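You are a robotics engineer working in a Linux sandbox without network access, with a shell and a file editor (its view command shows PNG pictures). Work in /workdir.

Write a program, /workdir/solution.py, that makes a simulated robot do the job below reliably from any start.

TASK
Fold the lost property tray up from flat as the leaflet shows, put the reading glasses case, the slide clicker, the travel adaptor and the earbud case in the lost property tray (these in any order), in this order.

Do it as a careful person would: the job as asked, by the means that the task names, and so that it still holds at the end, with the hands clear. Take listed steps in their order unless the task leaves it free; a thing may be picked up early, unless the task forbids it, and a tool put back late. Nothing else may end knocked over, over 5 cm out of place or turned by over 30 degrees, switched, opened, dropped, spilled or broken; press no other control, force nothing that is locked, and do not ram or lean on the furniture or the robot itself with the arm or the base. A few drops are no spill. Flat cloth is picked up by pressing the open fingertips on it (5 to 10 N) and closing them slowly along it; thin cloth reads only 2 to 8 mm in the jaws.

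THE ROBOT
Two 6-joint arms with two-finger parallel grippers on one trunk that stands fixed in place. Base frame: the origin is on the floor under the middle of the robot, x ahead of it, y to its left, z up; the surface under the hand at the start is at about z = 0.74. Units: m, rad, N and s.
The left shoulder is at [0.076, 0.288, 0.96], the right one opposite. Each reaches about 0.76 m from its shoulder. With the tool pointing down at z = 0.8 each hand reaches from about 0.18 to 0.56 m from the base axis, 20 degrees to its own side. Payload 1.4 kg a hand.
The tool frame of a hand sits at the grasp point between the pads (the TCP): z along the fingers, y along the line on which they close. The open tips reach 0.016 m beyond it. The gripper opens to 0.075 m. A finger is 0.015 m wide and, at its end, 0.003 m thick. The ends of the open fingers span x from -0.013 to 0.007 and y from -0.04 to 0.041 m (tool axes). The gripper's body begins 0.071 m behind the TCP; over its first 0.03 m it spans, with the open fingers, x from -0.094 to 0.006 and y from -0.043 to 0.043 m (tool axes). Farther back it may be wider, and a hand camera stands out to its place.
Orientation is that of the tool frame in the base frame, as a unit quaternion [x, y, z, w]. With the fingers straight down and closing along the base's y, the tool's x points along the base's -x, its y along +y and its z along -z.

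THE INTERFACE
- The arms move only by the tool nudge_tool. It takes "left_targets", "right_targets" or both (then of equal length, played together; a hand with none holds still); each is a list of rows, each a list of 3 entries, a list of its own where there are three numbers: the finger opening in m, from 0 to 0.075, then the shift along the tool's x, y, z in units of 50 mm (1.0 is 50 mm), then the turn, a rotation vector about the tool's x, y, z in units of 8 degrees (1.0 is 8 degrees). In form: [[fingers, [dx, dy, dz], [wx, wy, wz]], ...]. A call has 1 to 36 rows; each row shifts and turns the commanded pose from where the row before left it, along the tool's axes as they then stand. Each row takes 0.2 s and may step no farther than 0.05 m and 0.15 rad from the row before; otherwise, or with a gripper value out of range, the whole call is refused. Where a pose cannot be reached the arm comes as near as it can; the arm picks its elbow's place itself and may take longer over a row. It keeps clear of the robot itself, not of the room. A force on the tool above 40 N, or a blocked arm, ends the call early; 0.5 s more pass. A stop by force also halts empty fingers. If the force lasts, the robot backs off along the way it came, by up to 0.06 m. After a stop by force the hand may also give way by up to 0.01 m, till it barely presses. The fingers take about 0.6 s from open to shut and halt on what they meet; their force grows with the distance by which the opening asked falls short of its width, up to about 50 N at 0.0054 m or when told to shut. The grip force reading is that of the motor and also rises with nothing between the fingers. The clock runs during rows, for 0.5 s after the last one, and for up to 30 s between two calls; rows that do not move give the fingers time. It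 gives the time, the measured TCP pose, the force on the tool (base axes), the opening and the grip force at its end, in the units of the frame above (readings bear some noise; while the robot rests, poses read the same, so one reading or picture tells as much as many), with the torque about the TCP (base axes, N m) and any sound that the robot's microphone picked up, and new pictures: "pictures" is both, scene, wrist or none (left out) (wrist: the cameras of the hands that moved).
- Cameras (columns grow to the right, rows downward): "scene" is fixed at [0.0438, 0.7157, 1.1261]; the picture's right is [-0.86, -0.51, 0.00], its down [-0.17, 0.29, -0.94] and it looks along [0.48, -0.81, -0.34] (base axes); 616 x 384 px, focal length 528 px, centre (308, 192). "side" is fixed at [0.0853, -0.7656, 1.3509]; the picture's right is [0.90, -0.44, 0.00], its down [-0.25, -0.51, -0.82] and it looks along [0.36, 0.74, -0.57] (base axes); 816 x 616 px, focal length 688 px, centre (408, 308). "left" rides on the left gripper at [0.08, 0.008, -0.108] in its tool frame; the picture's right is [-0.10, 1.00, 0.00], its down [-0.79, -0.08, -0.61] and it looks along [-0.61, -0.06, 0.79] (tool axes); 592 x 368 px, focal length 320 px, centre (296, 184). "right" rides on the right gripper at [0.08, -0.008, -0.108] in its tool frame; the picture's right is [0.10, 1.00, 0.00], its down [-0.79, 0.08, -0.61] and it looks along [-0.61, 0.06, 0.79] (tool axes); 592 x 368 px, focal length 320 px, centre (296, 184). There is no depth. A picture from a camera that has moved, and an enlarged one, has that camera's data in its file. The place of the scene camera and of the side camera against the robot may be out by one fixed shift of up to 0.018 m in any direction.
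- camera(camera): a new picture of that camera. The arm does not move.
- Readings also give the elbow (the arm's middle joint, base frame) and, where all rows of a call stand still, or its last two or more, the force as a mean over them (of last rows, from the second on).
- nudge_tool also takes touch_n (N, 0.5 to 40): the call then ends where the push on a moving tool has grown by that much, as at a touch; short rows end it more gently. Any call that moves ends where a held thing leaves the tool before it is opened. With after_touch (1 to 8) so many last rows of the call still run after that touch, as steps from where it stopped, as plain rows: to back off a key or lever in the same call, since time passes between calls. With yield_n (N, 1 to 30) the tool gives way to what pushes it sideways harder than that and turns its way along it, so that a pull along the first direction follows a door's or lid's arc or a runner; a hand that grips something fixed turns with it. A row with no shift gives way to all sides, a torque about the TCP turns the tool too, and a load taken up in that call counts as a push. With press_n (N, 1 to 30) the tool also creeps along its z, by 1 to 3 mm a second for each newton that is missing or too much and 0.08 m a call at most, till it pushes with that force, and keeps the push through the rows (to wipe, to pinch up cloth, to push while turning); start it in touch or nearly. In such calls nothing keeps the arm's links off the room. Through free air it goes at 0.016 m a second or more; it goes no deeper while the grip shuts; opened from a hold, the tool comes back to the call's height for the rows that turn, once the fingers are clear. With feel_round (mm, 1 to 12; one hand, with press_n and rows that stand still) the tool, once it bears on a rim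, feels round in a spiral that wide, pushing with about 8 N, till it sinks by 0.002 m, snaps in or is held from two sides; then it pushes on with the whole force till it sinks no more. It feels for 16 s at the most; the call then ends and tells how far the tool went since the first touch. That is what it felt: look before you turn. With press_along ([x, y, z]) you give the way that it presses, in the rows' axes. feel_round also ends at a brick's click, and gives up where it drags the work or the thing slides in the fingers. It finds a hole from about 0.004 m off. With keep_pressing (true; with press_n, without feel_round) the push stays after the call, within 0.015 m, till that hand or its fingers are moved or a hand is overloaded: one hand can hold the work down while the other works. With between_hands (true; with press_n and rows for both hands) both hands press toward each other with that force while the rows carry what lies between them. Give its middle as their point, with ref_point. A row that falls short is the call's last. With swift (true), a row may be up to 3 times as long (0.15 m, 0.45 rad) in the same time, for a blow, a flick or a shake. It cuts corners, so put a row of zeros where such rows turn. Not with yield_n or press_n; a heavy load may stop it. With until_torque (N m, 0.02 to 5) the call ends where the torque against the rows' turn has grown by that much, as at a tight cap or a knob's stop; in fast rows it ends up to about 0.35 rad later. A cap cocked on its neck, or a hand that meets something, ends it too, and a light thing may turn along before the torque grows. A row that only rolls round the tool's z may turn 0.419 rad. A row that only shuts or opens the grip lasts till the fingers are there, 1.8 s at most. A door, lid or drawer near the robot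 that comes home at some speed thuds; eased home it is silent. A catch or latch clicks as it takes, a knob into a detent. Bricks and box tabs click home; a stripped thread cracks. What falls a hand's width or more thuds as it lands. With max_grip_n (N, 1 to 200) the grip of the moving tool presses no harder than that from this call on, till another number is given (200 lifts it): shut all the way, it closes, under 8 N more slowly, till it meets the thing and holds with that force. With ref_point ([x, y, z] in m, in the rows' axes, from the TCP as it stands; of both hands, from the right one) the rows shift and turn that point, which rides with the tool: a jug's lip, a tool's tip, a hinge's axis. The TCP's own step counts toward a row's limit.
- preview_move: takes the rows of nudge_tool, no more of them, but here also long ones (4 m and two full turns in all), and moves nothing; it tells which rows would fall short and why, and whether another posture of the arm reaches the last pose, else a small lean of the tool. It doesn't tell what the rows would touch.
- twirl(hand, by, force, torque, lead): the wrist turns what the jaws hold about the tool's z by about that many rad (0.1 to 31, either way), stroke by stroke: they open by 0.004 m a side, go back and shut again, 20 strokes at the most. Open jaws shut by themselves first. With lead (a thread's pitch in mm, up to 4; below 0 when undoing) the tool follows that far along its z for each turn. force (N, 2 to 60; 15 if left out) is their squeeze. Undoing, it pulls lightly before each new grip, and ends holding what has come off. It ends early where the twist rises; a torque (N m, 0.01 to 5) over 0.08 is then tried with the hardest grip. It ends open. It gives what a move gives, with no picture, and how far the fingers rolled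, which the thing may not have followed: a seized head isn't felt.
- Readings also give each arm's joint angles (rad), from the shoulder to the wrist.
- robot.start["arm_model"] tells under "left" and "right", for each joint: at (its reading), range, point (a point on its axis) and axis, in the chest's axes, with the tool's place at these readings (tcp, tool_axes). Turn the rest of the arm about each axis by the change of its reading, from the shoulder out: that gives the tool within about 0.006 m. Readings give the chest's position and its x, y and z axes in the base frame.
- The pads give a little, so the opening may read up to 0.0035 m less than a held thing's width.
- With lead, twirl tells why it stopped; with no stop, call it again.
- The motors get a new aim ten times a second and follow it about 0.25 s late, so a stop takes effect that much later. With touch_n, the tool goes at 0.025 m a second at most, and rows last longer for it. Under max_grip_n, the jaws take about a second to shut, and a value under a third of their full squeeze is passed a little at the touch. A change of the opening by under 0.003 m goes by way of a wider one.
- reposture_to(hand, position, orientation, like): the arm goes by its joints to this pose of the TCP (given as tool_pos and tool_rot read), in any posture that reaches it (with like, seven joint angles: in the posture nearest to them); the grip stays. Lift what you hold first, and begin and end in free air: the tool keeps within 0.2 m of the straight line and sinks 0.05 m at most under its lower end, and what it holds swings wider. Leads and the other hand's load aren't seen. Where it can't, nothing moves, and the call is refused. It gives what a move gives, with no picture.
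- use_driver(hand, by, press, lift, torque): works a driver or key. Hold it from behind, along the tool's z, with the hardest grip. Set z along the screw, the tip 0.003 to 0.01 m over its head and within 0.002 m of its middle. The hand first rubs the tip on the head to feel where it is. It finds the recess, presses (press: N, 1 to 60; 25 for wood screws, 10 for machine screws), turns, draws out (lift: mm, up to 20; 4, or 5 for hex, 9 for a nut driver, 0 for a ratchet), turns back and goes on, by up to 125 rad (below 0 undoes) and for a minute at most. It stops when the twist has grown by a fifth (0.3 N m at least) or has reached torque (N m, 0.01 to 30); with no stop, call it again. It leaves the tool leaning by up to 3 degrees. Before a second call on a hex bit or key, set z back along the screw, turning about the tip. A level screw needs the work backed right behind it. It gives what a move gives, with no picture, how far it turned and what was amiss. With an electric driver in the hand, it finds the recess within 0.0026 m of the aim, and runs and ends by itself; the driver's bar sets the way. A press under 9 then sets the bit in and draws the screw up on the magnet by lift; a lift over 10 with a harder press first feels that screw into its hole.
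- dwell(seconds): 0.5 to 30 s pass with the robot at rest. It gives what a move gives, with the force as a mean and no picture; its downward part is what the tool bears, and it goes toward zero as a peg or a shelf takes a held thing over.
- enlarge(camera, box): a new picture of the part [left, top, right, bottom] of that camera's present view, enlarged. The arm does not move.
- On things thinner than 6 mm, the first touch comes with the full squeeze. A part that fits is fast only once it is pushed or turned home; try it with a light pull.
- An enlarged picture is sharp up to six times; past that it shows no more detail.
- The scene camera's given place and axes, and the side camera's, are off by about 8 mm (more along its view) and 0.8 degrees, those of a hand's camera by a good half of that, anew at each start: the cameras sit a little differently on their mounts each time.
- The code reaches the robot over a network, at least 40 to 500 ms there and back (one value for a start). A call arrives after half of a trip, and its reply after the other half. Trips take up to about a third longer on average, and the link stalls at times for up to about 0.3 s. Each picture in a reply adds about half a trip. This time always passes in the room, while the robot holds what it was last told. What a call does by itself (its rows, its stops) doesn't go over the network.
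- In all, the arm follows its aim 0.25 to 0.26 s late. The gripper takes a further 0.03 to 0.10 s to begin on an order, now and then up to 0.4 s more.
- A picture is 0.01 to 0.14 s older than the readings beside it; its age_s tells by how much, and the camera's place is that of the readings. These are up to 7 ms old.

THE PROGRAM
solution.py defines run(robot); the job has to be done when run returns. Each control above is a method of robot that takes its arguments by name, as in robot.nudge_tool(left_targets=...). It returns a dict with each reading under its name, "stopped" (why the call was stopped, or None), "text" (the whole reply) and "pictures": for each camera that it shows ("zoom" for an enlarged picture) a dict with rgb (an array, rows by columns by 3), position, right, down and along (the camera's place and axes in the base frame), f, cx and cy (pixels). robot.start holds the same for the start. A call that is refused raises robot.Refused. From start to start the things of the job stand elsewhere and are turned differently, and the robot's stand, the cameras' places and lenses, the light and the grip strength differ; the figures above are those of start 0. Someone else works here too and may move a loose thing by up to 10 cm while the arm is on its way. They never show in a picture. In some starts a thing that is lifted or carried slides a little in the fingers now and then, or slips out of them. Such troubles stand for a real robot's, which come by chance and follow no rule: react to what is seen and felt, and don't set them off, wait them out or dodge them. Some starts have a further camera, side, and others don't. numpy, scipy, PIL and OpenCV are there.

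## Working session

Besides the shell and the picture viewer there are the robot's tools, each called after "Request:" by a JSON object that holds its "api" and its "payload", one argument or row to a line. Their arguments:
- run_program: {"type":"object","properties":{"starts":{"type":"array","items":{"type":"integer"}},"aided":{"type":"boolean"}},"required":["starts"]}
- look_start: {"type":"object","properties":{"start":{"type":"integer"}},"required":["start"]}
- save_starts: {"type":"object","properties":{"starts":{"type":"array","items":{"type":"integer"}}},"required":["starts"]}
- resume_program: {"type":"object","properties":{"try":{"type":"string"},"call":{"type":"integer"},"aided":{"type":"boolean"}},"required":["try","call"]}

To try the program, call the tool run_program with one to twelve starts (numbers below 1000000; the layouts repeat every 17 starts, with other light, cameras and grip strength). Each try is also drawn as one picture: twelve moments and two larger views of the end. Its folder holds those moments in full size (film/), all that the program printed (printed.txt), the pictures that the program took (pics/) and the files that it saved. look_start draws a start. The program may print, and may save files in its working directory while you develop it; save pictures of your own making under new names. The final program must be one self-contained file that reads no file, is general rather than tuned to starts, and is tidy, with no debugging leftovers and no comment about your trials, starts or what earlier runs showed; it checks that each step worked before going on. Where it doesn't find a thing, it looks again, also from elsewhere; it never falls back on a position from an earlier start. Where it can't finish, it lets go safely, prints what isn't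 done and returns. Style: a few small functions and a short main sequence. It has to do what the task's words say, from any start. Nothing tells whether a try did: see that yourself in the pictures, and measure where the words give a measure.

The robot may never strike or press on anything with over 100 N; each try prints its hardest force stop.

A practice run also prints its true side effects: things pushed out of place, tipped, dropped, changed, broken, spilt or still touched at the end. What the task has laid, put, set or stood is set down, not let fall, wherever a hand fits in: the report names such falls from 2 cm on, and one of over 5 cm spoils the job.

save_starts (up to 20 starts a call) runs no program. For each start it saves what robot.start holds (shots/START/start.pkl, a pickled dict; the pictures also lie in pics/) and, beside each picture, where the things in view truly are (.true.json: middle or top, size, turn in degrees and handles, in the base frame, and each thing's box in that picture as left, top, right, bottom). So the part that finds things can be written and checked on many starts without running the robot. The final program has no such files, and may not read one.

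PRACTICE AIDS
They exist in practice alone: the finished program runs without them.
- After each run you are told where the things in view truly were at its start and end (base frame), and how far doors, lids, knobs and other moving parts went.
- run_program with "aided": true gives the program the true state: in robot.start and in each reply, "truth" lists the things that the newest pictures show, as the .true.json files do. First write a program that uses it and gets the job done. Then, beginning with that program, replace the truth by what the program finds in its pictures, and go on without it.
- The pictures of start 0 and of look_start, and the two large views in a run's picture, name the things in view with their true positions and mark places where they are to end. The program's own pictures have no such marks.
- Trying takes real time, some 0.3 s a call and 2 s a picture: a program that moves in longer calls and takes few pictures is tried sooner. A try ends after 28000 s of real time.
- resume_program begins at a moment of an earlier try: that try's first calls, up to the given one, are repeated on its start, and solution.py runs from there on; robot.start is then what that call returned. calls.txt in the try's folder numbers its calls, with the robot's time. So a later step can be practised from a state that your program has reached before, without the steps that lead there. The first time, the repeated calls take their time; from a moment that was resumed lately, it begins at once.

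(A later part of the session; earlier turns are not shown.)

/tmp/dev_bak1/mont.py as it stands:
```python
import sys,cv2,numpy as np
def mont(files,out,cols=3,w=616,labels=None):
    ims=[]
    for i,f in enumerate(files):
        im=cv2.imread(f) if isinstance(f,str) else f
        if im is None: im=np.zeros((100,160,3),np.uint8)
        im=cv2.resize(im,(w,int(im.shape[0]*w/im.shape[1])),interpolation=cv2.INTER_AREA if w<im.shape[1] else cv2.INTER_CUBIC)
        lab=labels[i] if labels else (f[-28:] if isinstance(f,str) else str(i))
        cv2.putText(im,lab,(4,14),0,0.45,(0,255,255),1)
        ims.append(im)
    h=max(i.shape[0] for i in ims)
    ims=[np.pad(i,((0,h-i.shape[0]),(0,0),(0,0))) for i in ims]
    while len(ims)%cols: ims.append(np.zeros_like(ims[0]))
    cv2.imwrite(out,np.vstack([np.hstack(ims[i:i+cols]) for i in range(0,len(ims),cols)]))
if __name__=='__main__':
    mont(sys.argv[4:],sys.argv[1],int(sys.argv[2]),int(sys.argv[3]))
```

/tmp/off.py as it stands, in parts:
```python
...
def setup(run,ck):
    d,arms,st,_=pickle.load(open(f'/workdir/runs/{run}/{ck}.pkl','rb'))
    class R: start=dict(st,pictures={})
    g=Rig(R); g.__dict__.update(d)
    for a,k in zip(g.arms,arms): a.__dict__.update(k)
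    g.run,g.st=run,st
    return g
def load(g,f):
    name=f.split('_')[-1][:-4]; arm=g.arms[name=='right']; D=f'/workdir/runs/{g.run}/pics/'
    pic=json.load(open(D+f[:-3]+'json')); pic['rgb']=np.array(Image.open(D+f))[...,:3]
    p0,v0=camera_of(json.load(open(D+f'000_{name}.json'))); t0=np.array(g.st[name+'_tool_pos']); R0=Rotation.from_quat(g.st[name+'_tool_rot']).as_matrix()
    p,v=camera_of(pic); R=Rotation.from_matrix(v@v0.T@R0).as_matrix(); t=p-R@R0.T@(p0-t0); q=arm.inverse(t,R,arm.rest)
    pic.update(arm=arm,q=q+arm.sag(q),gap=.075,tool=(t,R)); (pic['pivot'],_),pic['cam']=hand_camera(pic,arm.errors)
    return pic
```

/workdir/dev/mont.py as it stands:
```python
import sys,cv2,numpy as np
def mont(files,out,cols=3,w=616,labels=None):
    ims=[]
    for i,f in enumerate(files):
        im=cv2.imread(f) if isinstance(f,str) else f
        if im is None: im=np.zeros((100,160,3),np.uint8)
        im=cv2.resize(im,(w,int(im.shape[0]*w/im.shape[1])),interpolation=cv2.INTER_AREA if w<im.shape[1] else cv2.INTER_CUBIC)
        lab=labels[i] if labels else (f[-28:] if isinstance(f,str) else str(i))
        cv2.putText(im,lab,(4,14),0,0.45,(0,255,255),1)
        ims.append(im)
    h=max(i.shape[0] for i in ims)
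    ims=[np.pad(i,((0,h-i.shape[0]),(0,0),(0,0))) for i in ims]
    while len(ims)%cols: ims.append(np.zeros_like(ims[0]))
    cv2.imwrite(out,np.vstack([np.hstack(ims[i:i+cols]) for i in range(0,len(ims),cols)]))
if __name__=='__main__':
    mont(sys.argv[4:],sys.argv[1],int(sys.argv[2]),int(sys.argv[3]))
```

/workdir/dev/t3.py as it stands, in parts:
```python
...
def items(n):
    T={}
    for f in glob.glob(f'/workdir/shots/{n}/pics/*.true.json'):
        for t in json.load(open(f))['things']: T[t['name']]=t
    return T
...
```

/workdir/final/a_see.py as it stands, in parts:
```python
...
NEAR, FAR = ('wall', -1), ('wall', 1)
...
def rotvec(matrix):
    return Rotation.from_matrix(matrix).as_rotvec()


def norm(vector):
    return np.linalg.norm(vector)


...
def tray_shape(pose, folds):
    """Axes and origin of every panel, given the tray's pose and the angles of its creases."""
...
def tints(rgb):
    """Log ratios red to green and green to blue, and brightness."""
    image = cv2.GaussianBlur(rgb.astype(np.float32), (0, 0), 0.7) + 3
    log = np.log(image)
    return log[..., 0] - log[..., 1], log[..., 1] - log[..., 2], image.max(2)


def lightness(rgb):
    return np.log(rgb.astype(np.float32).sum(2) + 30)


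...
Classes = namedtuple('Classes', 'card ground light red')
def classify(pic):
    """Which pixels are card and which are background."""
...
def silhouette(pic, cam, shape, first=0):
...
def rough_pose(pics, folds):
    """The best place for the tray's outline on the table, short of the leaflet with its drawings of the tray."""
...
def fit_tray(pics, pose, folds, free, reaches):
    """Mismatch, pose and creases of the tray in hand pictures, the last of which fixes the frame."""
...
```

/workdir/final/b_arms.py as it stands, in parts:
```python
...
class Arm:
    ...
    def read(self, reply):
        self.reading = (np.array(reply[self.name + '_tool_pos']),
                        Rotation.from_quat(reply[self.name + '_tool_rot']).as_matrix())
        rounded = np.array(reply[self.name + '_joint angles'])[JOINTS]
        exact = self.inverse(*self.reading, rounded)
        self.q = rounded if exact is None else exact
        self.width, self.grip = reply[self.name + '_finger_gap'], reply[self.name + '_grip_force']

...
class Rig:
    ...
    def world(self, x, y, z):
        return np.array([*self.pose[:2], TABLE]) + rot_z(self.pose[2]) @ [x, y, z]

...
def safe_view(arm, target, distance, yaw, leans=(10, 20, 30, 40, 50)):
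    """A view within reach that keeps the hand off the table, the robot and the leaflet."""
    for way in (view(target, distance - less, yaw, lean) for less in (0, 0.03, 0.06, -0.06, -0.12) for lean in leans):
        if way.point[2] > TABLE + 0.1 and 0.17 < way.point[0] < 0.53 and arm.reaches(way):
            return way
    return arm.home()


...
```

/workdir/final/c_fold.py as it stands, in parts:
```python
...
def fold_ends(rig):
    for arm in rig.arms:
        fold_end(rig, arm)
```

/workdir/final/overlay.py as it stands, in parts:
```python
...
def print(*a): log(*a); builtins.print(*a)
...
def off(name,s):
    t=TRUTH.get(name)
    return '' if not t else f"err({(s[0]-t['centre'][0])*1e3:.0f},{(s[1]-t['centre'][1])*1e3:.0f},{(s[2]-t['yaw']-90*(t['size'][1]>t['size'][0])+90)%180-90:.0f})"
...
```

```bash
cd /workdir/runs; ls 116_start101/film; ls 116_start102/pics | tail -32 | grep png | tr '\n' ' '; grep -c . 116_start101/calls.txt; sed -n '360p;375p;390p;405p;420p' 116_start101/calls.txt; cat /tmp/off.py; python3 /workdir/dev/mont.py /tmp/m.png 3 600 116_start101/film/1[01]*.png $(ls 116_start101/pics/*right.png | tail -1); grep -h "miss" 116_start1*/log.txt | cut -c1-24 | sort | uniq -c | sort -k3 | tr '\n' ';'
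```

```text
00_0s.png
01_33s.png
02_72s.png
03_124s.png
04_175s.png
05_242s.png
06_302s.png
07_430s.png
08_608s.png
09_753s.png
10_881s.png
11_980s.png
565_left.png 586_left.png 588_left.png 589_left.png 612_left.png 614_left.png 615_left.png 636_left.png 639_left.png 640_left.png 662_left.png 664_left.png 665_left.png 687_left.png 689_left.png 690_left.png 444
360 826.8 s nudge_tool
375 854.9 s nudge_tool
390 883.3 s nudge_tool
405 912.3 s nudge_tool
420 937.9 s nudge_tool
import pickle,glob,json
from PIL import Image
for f in('a_see','b_arms','c_fold','d_items'): exec(open(f'/workdir/final/{f}.py').read())
np.set_printoptions(precision=3,suppress=True,linewidth=200)
def setup(run,ck):
    d,arms,st,_=pickle.load(open(f'/workdir/runs/{run}/{ck}.pkl','rb'))
    class R: start=dict(st,pictures={})
    g=Rig(R); g.__dict__.update(d)
    for a,k in zip(g.arms,arms): a.__dict__.update(k)
    g.run,g.st=run,st
    return g
def load(g,f):
    name=f.split('_')[-1][:-4]; arm=g.arms[name=='right']; D=f'/workdir/runs/{g.run}/pics/'
    pic=json.load(open(D+f[:-3]+'json')); pic['rgb']=np.array(Image.open(D+f))[...,:3]
    p0,v0=camera_of(json.load(open(D+f'000_{name}.json'))); t0=np.array(g.st[name+'_tool_pos']); R0=Rotation.from_quat(g.st[name+'_tool_rot']).as_matrix()
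    p,v=camera_of(pic); R=Rotation.from_matrix(v@v0.T@R0).as_matrix(); t=p-R@R0.T@(p0-t0); q=arm.inverse(t,R,arm.rest)
    pic.update(arm=arm,q=q+arm.sag(q),gap=.075,tool=(t,R)); (pic['pivot'],_),pic['cam']=hand_camera(pic,arm.errors)
    return pic
      3   miss 0.07 tray_view:16;      1   miss 0.08 centre:959<r;      5   miss 0.08 tray_view:16;      2   miss 0.09 tray_view:16;      3   miss 0.10 tray_view:16;      4   miss 0.11 tray_view:16;      3   miss 0.12 tray_view:16;      1   miss 0.13 look:882<fol;      3   miss 0.13 tray_view:16;      1   miss 0.15 tray_view:16;      2   miss 0.23 tray_view:16;      2   miss 0.26 tray_view:16;      1   miss 0.27 tray_view:16;      1   miss 0.28 tray_view:16;      1   miss 0.29 tray_view:16;      1   miss 0.31 tray_view:16;     10 missing [];
```

View /workdir/runs/116_start101/film.png

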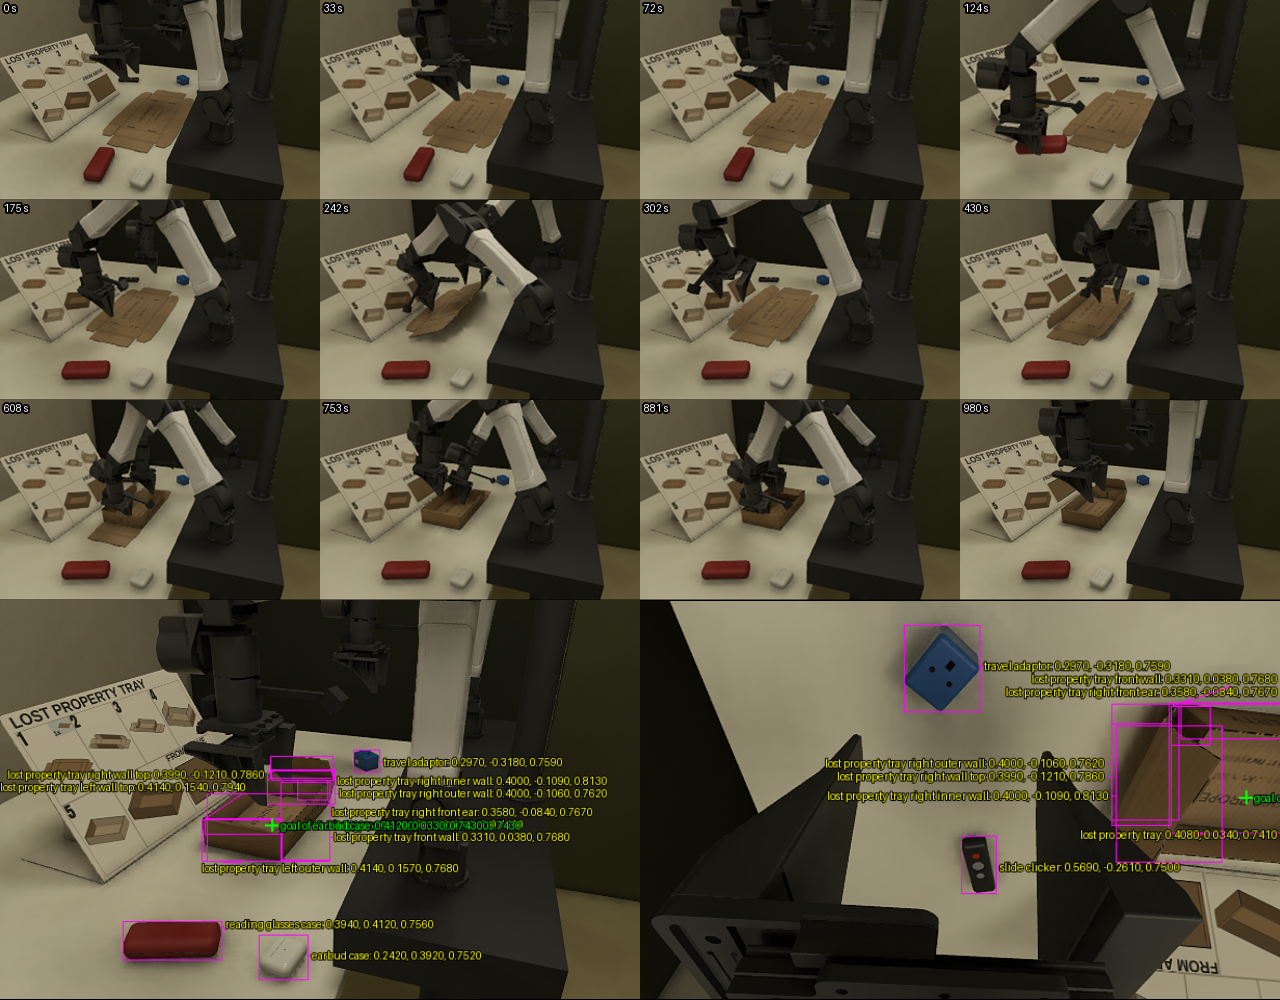

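```bash
cd /workdir/final; sed -n '/^def tints/,/^# -.*things/p' a_see.py | head -330
```

```text
def tints(rgb):
    """Log ratios red to green and green to blue, and brightness."""
    image = cv2.GaussianBlur(rgb.astype(np.float32), (0, 0), 0.7) + 3
    log = np.log(image)
    return log[..., 0] - log[..., 1], log[..., 1] - log[..., 2], image.max(2)


def lightness(rgb):
    return np.log(rgb.astype(np.float32).sum(2) + 30)


CARD_TINT = np.array([0.16, 0.22])
Classes = namedtuple('Classes', 'card ground light red')


def classify(pic):
    """Which pixels are card and which are background."""
    if 'classes' not in pic:
        red, green, value = tints(pic['rgb'])
        learnt = pic['arm'].tint if 'arm' in pic else None
        if learnt is None:
            pale = (value > 90) & (red + green < 0.42) & (red + green > 0.05)
            cast = (np.median(red[pale]), np.median(green[pale])) if pale.sum() > 2000 else (0.05, 0.2)
            tint, low = CARD_TINT + cast, -0.08
        else:
            tint, low = learnt, -0.05
        red, green = red - tint[0], green - tint[1]
        card = (red > low) & (red < 0.18) & (red + green > -0.18) & (green > -0.14) & (value > 42)
        ground = ~card & (red < low) & (value > 62)
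        if learnt is not None:
            ground = (ground | (value < 42)) & ~pic['arm'].blind
        pic['classes'] = Classes(card, ground, lightness(pic['rgb']), red)
    return pic['classes']


def silhouette(pic, cam, shape, first=0):
    mask = np.zeros(pic['rgb'].shape[:2], np.uint8)
    for lift in (-HALF_CARD, 0, HALF_CARD):
        for outline in outlines(shape, lift)[first:]:
            corners = np.clip(project(pic, cam, outline) * 16, -3e5, 3e5)
            cv2.fillPoly(mask, [corners.round().astype(np.int32)], 1, shift=4)
    return mask


def visible_edges(pic, cam, shape):
    """The edge samples on the model's silhouette: index, face, pixel and outward normal."""
    index = np.arange(len(EDGE_PANEL))
    upper, lower, middle = (edge_points(shape, index, np.full(len(index), face)) for face in (1, -1, 0))
    along, out = (project(pic, cam, middle + 0.002 * np.einsum('nij,nj->ni', shape[0][EDGE_PANEL], way))
                  - project(pic, cam, middle) for way in (EDGE_ALONG, EDGE_OUT))
    normal = np.c_[along[:, 1], -along[:, 0]] / (np.linalg.norm(along, axis=1)[:, None] + 1e-9)
    normal *= np.sign((normal * out).sum(1))[:, None]
    upper, lower = project(pic, cam, upper), project(pic, cam, lower)
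    face = np.sign(((upper - lower) * normal).sum(1))
    uv = np.where(face[:, None] > 0, upper, lower)
    covered = silhouette(pic, cam, shape)
    free = (uv > 2).all(1) & (uv < np.array(covered.shape[::-1]) - 3).all(1) & (depth(cam, middle) > 0.04)
    for distance in (2.5, 5):
        free &= pixels(covered, uv + distance * normal) == 0
    return index[free], face[free], uv[free], normal[free]


def match_edges(pic, cam, shape, reach):
    """Where the picture has the silhouette's samples, sought up to `reach` pixels along their normals."""
    classes = classify(pic)
    index, face, uv, normal = visible_edges(pic, cam, shape)
    w = max(3, reach // 3)
    steps = np.arange(-reach - w - 3, reach + w + 3)
    line = uv[:, None] + steps[None, :, None] * normal[:, None]
    card, ground = (np.cumsum(pixels(np.float32(mask), line), 1) for mask in classes[:2])
    j = np.arange(w + 3, len(steps) - w - 3)
    inside, outside = (card[:, j - 2] - card[:, j - 2 - w]) / w, (ground[:, j + w] - ground[:, j]) / w
    both = np.minimum(inside, outside)
    best = (both + 0.2 * (inside + outside) - (ground[:, j] - ground[:, j - 2]) / 8
            - 0.15 * np.abs(steps[j]) / reach).argmax(1)
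    good = both[np.arange(len(index)), best] > 0.6
    fine = steps[j[best]][:, None] + np.arange(-3, 3.6, 0.5)
    light = pixels(classes.light, uv[:, None] + fine[..., None] * normal[:, None], 1, mode='nearest')
    slope = np.maximum(np.diff(light, axis=1) * np.sign(light[:, -1:] - light[:, :1] + 0.1), 0) ** 3 + 1e-12
    shift = (slope * (fine[:, 1:] - 0.25)).sum(1) / slope.sum(1)
    return index[good], face[good], (uv + shift[:, None] * normal)[good], normal[good]


def soft_mask(corners, size):
    mask = cv2.fillPoly(np.zeros(4 * size[::-1], np.float32), [((corners + 0.375) * 4).round().astype(np.int32)], 1)
    return cv2.resize(mask, None, fx=0.25, fy=0.25, interpolation=cv2.INTER_AREA)


def match_slots(pic, cam, shape, reach):
    """Where the picture has the slots in the tray's floor."""
    classes, hidden, r = classify(pic), silhouette(pic, cam, shape, 1), min(reach + 2, 20)
    signs = np.array([(1, 1, 1), (-1, 1, 1), (-1, -1, 1), (1, -1, 1)])
    for i in range(len(EDGE_PANEL) - 4, len(EDGE_PANEL)):
        inner, outer = (project(pic, cam, (EDGE_POINT[i] + signs * (x, y, HALF_CARD)) @ shape[0][0].T + shape[1][0])
                        for x, y in ((0.0157, 0.0022), (0.021, 0.0045)))
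        low, high = np.floor(outer.min(0)).astype(int), np.ceil(outer.max(0)).astype(int) + 1
        if (low < r).any() or (high + r > hidden.shape[::-1]).any() or pixels(hidden, inner).any():
            continue
        slot = soft_mask(inner - low, high - low)
        if slot.sum() < 20:
            continue
        ring = soft_mask(outer - low, high - low) - slot
        slot, ring, part = slot / slot.sum(), ring / ring.sum(), np.s_[low[1] - r:high[1] + r, low[0] - r:high[0] + r]
        score = cv2.matchTemplate(np.float32(np.clip(-classes.red[part], 0, 0.16)), slot - ring, cv2.TM_CCORR)
        score *= cv2.matchTemplate(np.float32(classes.card[part]), ring, cv2.TM_CCORR) > 0.6
        if score.max() >= 0.04:
            peak = np.maximum(score - 0.85 * score.max(), 0)
            uv = inner.mean(0) - r + [(peak * k).sum() / peak.sum() for k in np.indices(peak.shape)[::-1]]
            yield np.full(8, i), np.ones(8), np.tile(uv, (8, 1)), np.tile(np.eye(2), (4, 1))


def match(pic, cam, shape, reach):
    return [np.concatenate(k) for k in zip(match_edges(pic, cam, shape, reach), *match_slots(pic, cam, shape, reach))]


def linearise(function, x, sigma):
    value = function(x)
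    return value, np.array([(function(x + 0.01 * step) - value) / 0.01 for step in np.diag(sigma)]).T


def fit(pics, model, x, sigma, reaches, prior=None, extra=lambda x: np.zeros(0)):
    """Robust fit of model(x) = (tray shape, cameras) to the pictures; gives x and the edges that agree."""
    prior = x if prior is None else prior
    for reach in reaches:
        shape, cams = model(x)
        matches = [match(pic, cam, shape, reach) for pic, cam in zip(pics, cams)]

        def residuals(x):
            shape, cams = model(x)
            return np.concatenate([((project(pic, cam, edge_points(shape, index, face)) - uv) * normal).sum(1)
                                   for pic, cam, (index, face, uv, normal) in zip(pics, cams, matches)])

        (r, jac), (r_extra, jac_extra) = linearise(residuals, x, sigma), linearise(extra, x, sigma)
        step, scale = np.zeros(len(x)), max(0.8, reach / 6)
        for width in (3, 3, 1, 1, 1, 1, 1, 1):
            weight = 1 / (1 + ((r + jac @ step) / (scale * width)) ** 2) / (2 * scale) ** 2
            step = -np.linalg.solve(jac.T @ (weight[:, None] * jac) + jac_extra.T @ jac_extra + np.eye(len(x)),
                                    jac.T @ (weight * r) + jac_extra.T @ r_extra + (x - prior) / sigma)
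        x = x + step * sigma
    return x, (np.abs(residuals(x)) < 1.5).sum()


def mismatch(pics, cams, shape):
    """Pixels along the model's outline that speak against it, for each card pixel that it explains."""
    agree = against = 0
    for pic, cam in zip(pics, cams):
        card, ground = classify(pic)[:2]
        model = silhouette(pic, cam, shape) > 0
        agree += (card & model).sum()
        against += (ground & grow(~model, 31) & model).sum() + (card & grow(model, 31) & ~model).sum()
    return (against + max(8000 - agree, 0)) / (agree + 1)


def rough_pose(pics, folds):
    """The best place for the tray's outline on the table, short of the leaflet with its drawings of the tray."""
    cell, flat = 0.005, outlines(tray_shape(np.zeros(3), folds))
    grid = table_grid((0, -0.65), (190, 260), cell, 0.6 * (np.vstack(flat)[:, 2].mean() - TABLE))
    votes = np.zeros(grid.shape[:2], np.float32)
    for pic in pics:
        card, ground = table_view(pic, pic.get('cam') or camera_of(pic), classify(pic)[:2], grid)
        votes += card - ground
    found = []
    for turn in range(-90, 90, 2):
        mask = np.zeros((121, 121), np.uint8)
        for outline in flat:
            cv2.fillPoly(mask, [((outline @ rot_z(turn).T)[:, 1::-1] / cell + 60).round().astype(np.int32)], 1)
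        scores = cv2.filter2D(votes, -1, 2 * np.float32(mask) - grow(mask, 13), borderType=cv2.BORDER_CONSTANT)
        _, score, _, (j, i) = cv2.minMaxLoc(scores[:int(0.63 / cell)])
        found.append((score, *grid[i, j, :2], turn))
    return np.array(max(found)[1:], float)


def fit_tray(pics, pose, folds, free, reaches):
    """Mismatch, pose and creases of the tray in hand pictures, the last of which fixes the frame."""
    loose = [c for c in CREASES if c not in free
             and (folds.get(c, 0) > 5 or c[0] == 'ear' and folds.get(('wall', c[1]), 0) > 55)]
    creases = [*free, *loose]

    def folds_of(x):
        return {**folds, **dict(zip(creases, x[3:]))}

    def model(x):
        cams = []
        for pic, slack in zip(pics, x[3 + len(creases):].reshape(-1, 6)):
            turn, (place, axes) = rot(slack[3:]), pic['cam']
            cams.append((pic['pivot'] + slack[:3] + turn @ (place - pic['pivot']), turn @ axes))
        return tray_shape(x[:3], folds_of(x)), cams

    sigma = np.r_[0.015, 0.015, 4, [12] * len(free), [4] * len(loose),
                  [0.006, 0.006, 0.005, 0.02, 0.02, 0.02] * (len(pics) - 1), 0.0003, 0.0003, 0.004, 0.02, 0.02, 0.004]
    x = fit(pics, model, np.r_[pose, [folds.get(c, 0) for c in creases], np.zeros(6 * len(pics))], sigma, reaches)[0]
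    shape, cams = model(x)
    return mismatch(pics, cams, shape), x[:3], folds_of(x)


# ---------------------------------------------------------------- seeing the things and the table
```

```bash
cd /workdir/runs; ls 116_start102/pics/*.png | sed 's/.*\///' | awk -F_ '$1>470' | tr '\n' ' '; cat > /tmp/t.py <<'E'
exec(open('/tmp/off.py').read())
import os
g=setup('116_start102','fold_ends'); print(g.pose,{k:round(v) for k,v in g.folds.items()})
fs=sorted(f for f in os.listdir('/workdir/runs/116_start102/pics') if f.endswith('png') and int(f[:3])>450)
out=[]
for f in fs:
    p=load(g,f)
    want=safe_view(p['arm'],g.world(0,0.04*p['arm'].side,0),0.28,-70*p['arm'].side)
    if norm(p['pivot']-want.point)>0.06 or norm(rotvec(p['tool'][1]@want.axes.T))>0.4: continue
    a=fit_tray([p],g.pose,g.folds,(),(30,18,9,4)); b=fit_tray([p],rough_pose([p],g.folds),g.folds,(),(45,30,18,9,4)); c=fit_tray([p],g.pose,g.folds,(),(14,9,4))
    print(f,*[f'{k[0]:.2f} {k[1]} N{k[2][NEAR]:.0f} F{k[2][FAR]:.0f}|' for k in (a,b,c)])
    if len(out)<4:
        cl=classify(p); im=p['rgb'].copy(); m=silhouette(p,p['cam'],tray_shape(a[1],a[2])); im[cv2.Canny(m*255,50,100)>0]=(0,255,0)
        v=np.zeros_like(im); v[cl.card]=(200,120,0); v[cl.ground]=(0,0,200); out.append(np.vstack([np.clip(im*1.5,0,255).astype(np.uint8),v]))
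Image.fromarray(np.hstack(out[:1]+out[2:])).save('/tmp/m.png')
E
python3 /tmp/t.py
```

```text
482_left.png 484_left.png 485_left.png 501_right.png 503_right.png 504_right.png 520_right.png 522_right.png 523_right.png 538_left.png 540_left.png 541_left.png 562_left.png 564_left.png 565_left.png 586_left.png 588_left.png 589_left.png 612_left.png 614_left.png 615_left.png 636_left.png 639_left.png 640_left.png 662_left.png 664_left.png 665_left.png 687_left.png 689_left.png 690_left.png [ 0.389 -0.038 -1.398] {('wall', -1): 86, ('wall', 1): 86, ('ear', 1, 1): 76, ('ear', 1, -1): 76, ('ear', -1, 1): 78, ('ear', -1, -1): 78, ('outer', 1): 91, ('top', 1): 86, ('inner', 1): 93, ('outer', -1): 90, ('top', -1): 88, ('inner', -1): 92}
482_left.png 0.12 [ 0.389 -0.042 -0.452] N87 F89| 0.11 [ 0.398 -0.077 -0.025] N92 F91| 0.12 [ 0.388 -0.041 -0.467] N88 F89|
501_right.png 0.02 [ 0.38  -0.034  1.419] N88 F88| 0.03 [ 0.382 -0.024  1.346] N85 F88| 0.02 [ 0.381 -0.034  1.404] N87 F90|
520_right.png 0.01 [ 0.38  -0.035  1.429] N88 F90| 0.03 [ 0.381 -0.025  1.312] N86 F88| 0.02 [ 0.381 -0.029  1.423] N86 F89|
538_left.png 0.28 [ 0.403 -0.042  1.974] N88 F87| 0.23 [ 0.355 -0.03   1.091] N86 F87| 0.28 [ 0.383 -0.041  2.152] N88 F89|
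562_left.png 0.31 [ 0.392 -0.036  1.086] N86 F93| 0.48 [  0.348  -0.068 -60.44 ] N86 F87| 0.24 [ 0.384 -0.039  1.894] N87 F88|
586_left.png 0.35 [ 0.393 -0.045  1.056] N88 F92| 0.38 [  0.313  -0.04  -81.088] N87 F89| 0.37 [ 0.39  -0.049  1.986] N90 F91|
612_left.png 0.25 [ 0.393 -0.048  1.536] N92 F94| 0.51 [  0.347  -0.066 -62.099] N86 F86| 0.25 [ 0.393 -0.047  0.965] N94 F92|
636_left.png 0.23 [ 0.393 -0.055  1.971] N92 F92| 0.40 [  0.409   0.012 -46.61 ] N87 F84| 0.23 [ 0.392 -0.054  2.1  ] N92 F92|
662_left.png 0.28 [ 0.393 -0.047  1.347] N93 F93| 0.52 [  0.342  -0.063 -64.024] N84 F85| 0.25 [ 0.392 -0.046  1.249] N95 F93|
687_left.png 0.24 [ 0.393 -0.05   1.879] N93 F94| 0.49 [  0.351  -0.068 -61.82 ] N84 F87| 0.24 [ 0.393 -0.05   1.677] N93 F94|
```

View /tmp/m.png

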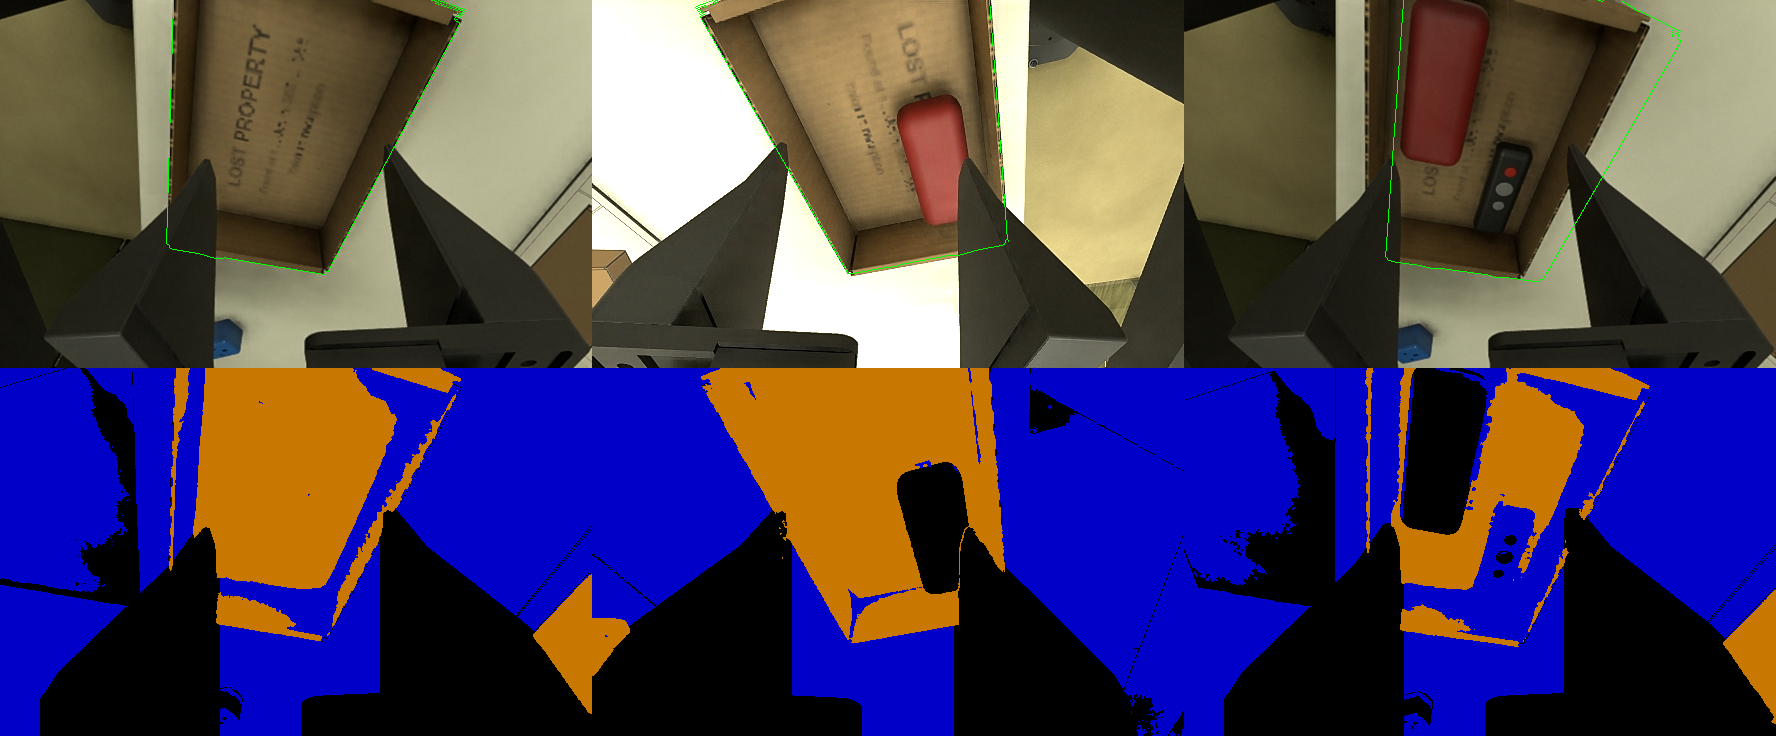

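```bash
cd /workdir/runs; nproc; cat > /tmp/t.py <<'E'
import os; os.environ['OMP_NUM_THREADS']=os.environ['OPENBLAS_NUM_THREADS']='1'
exec(open('/tmp/off.py').read())
import multiprocessing as mp
cv2.setNumThreads(1)
LIM=[42]
def classify(pic):
    if 'classes' not in pic:
        red, green, value = tints(pic['rgb']); tint, low = pic['arm'].tint, -0.05
        red, green = red - tint[0], green - tint[1]
        card = (red > low) & (red < 0.18) & (red + green > -0.18) & (green > -0.14) & (value > LIM[0])
        ground = ~card & (red < low) & (value > 62)
        ground = (ground | (value < 42) & ~card) & ~pic['arm'].blind
        pic['classes'] = Classes(card, ground, lightness(pic['rgb']), red)
    return pic['classes']
def one(run):
    lines=[]; out=[]
    try: g=setup(run,'fold_ends')
    except Exception as e: return run,[],[]
    n=pickle.load(open(f'/workdir/runs/{run}/fold_ends.pkl','rb'))[3]
    fs=sorted(f for f in os.listdir(f'/workdir/runs/{run}/pics') if f.endswith('png') and int(f[:3])>n and f[4] in 'lr')
    for f in fs:
        p=load(g,f)
        want=safe_view(p['arm'],g.world(0,0.04*p['arm'].side,0),0.28,-70*p['arm'].side)
        if norm(p['pivot']-want.point)>0.06 or norm(rotvec(p['tool'][1]@want.axes.T))>0.4: continue
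        r=[]
        for lim in (42,20):
            LIM[0]=lim; p.pop('classes',0); r.append(fit_tray([p],g.pose,g.folds,(),(30,18,9,4)))
        lines.append(f[4]+' '+'>'.join(f'{k[0]:.2f}({k[1][0]*1e3:.0f},{k[1][1]*1e3:.0f})' for k in r))
        if run.endswith('102') and f[:3] in('538','562','612'):
            a=r[1]; cl=classify(p); im=p['rgb'].copy(); m=silhouette(p,p['cam'],tray_shape(a[1],a[2])); im[cv2.Canny(m*255,50,100)>0]=(0,255,0)
            v=np.zeros_like(im); v[cl.card]=(200,120,0); v[cl.ground]=(0,0,200); out.append(np.vstack([np.clip(im*1.5,0,255).astype(np.uint8),v]))
        if len(lines)>5 and not run.endswith('102'): break
    return run,lines,out
with mp.get_context('fork').Pool(6) as P:
    for run,lines,out in P.map(one,[f'116_start{s}' for s in range(100,112)],1):
        print(run[-3:],' '.join(lines))
        if out: Image.fromarray(np.hstack(out)).save('/tmp/m.png')
E
time python3 /tmp/t.py
```

```text
2
100 l 0.04(403,-50)>0.01(403,-50) r 0.07(398,-41)>0.04(398,-41) r 0.06(397,-41)>0.04(399,-40) l 0.08(413,-47)>0.03(410,-48) r 0.11(409,-41)>0.04(410,-41) l 0.16(410,-47)>0.05(410,-46)
101 
102 l 0.12(389,-42)>0.01(388,-40) r 0.02(380,-34)>0.01(381,-33) r 0.01(380,-35)>0.01(381,-35) l 0.28(403,-42)>0.01(383,-41) l 0.31(392,-36)>0.02(383,-40) l 0.35(393,-45)>0.02(384,-39) l 0.25(393,-48)>0.02(384,-44) l 0.23(393,-55)>0.02(384,-45) l 0.28(393,-47)>0.02(384,-45) l 0.24(393,-50)>0.01(384,-45)
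103 l 0.02(401,-46)>0.01(401,-46) r 0.04(390,-40)>0.02(390,-40) l 0.06(401,-45)>0.04(408,-51) r 0.06(404,-40)>0.03(404,-40) l 0.11(407,-46)>0.05(406,-41) r 0.08(405,-41)>0.04(405,-40)
104 l 0.05(403,32)>0.02(402,33) r 0.04(396,40)>0.02(396,40) l 0.05(407,36)>0.05(405,36) r 0.05(408,38)>0.03(408,38) l 0.11(404,33)>0.06(411,34) r 0.13(408,38)>0.04(407,38)
105 l 0.01(399,-7)>0.01(399,-7) r 0.03(390,-1)>0.01(390,-1) l 0.03(397,-6)>0.02(397,-7) r 0.05(396,-1)>0.02(396,-1) l 0.04(397,-8)>0.03(397,-8) r 0.12(396,-1)>0.03(396,-1)
106 l 0.02(396,-4)>0.01(395,-4) r 0.03(389,7)>0.02(389,7) l 0.04(391,-3)>0.02(392,-4) r 0.06(399,2)>0.02(400,3) l 0.06(397,-3)>0.04(397,-3) r 0.07(400,5)>0.02(400,2)
107 l 0.01(415,-39)>0.01(416,-39) r 0.02(406,-35)>0.01(406,-35) l 0.02(411,-38)>0.01(411,-39) r 0.03(410,-37)>0.01(410,-37) l 0.03(411,-37)>0.02(411,-38) r 0.02(410,-36)>0.02(410,-36)
108 l 0.03(393,54)>0.01(392,54) r 0.05(389,60)>0.02(388,60) l 0.05(390,54)>0.03(390,54) r 0.11(398,62)>0.04(398,62) r 0.08(399,67)>0.04(398,62) l 0.09(393,58)>0.04(393,58)
109 l 0.01(394,-37)>0.01(394,-37) r 0.04(383,-29)>0.02(383,-29) l 0.03(403,-39)>0.02(395,-35) l 0.02(395,-38)>0.02(395,-38) r 0.06(398,-30)>0.03(398,-30) l 0.03(401,-37)>0.02(400,-33)
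110 l 0.03(404,-36)>0.01(404,-36) r 0.04(399,-28)>0.02(399,-28) l 0.06(407,-30)>0.05(406,-31) r 0.04(408,-27)>0.02(409,-27) l 0.05(405,-31)>0.03(405,-31) r 0.13(410,-27)>0.05(409,-27)
111 l 0.05(405,38)>0.01(406,39) r 0.10(394,45)>0.02(394,45) l 0.06(407,39)>0.03(413,40) r 0.11(411,45)>0.04(410,46) l 0.09(412,40)>0.05(412,41) r 0.23(409,46)>0.05(409,44)
real	0m6.046s
user	0m10.702s
sys	0m0.382s
```

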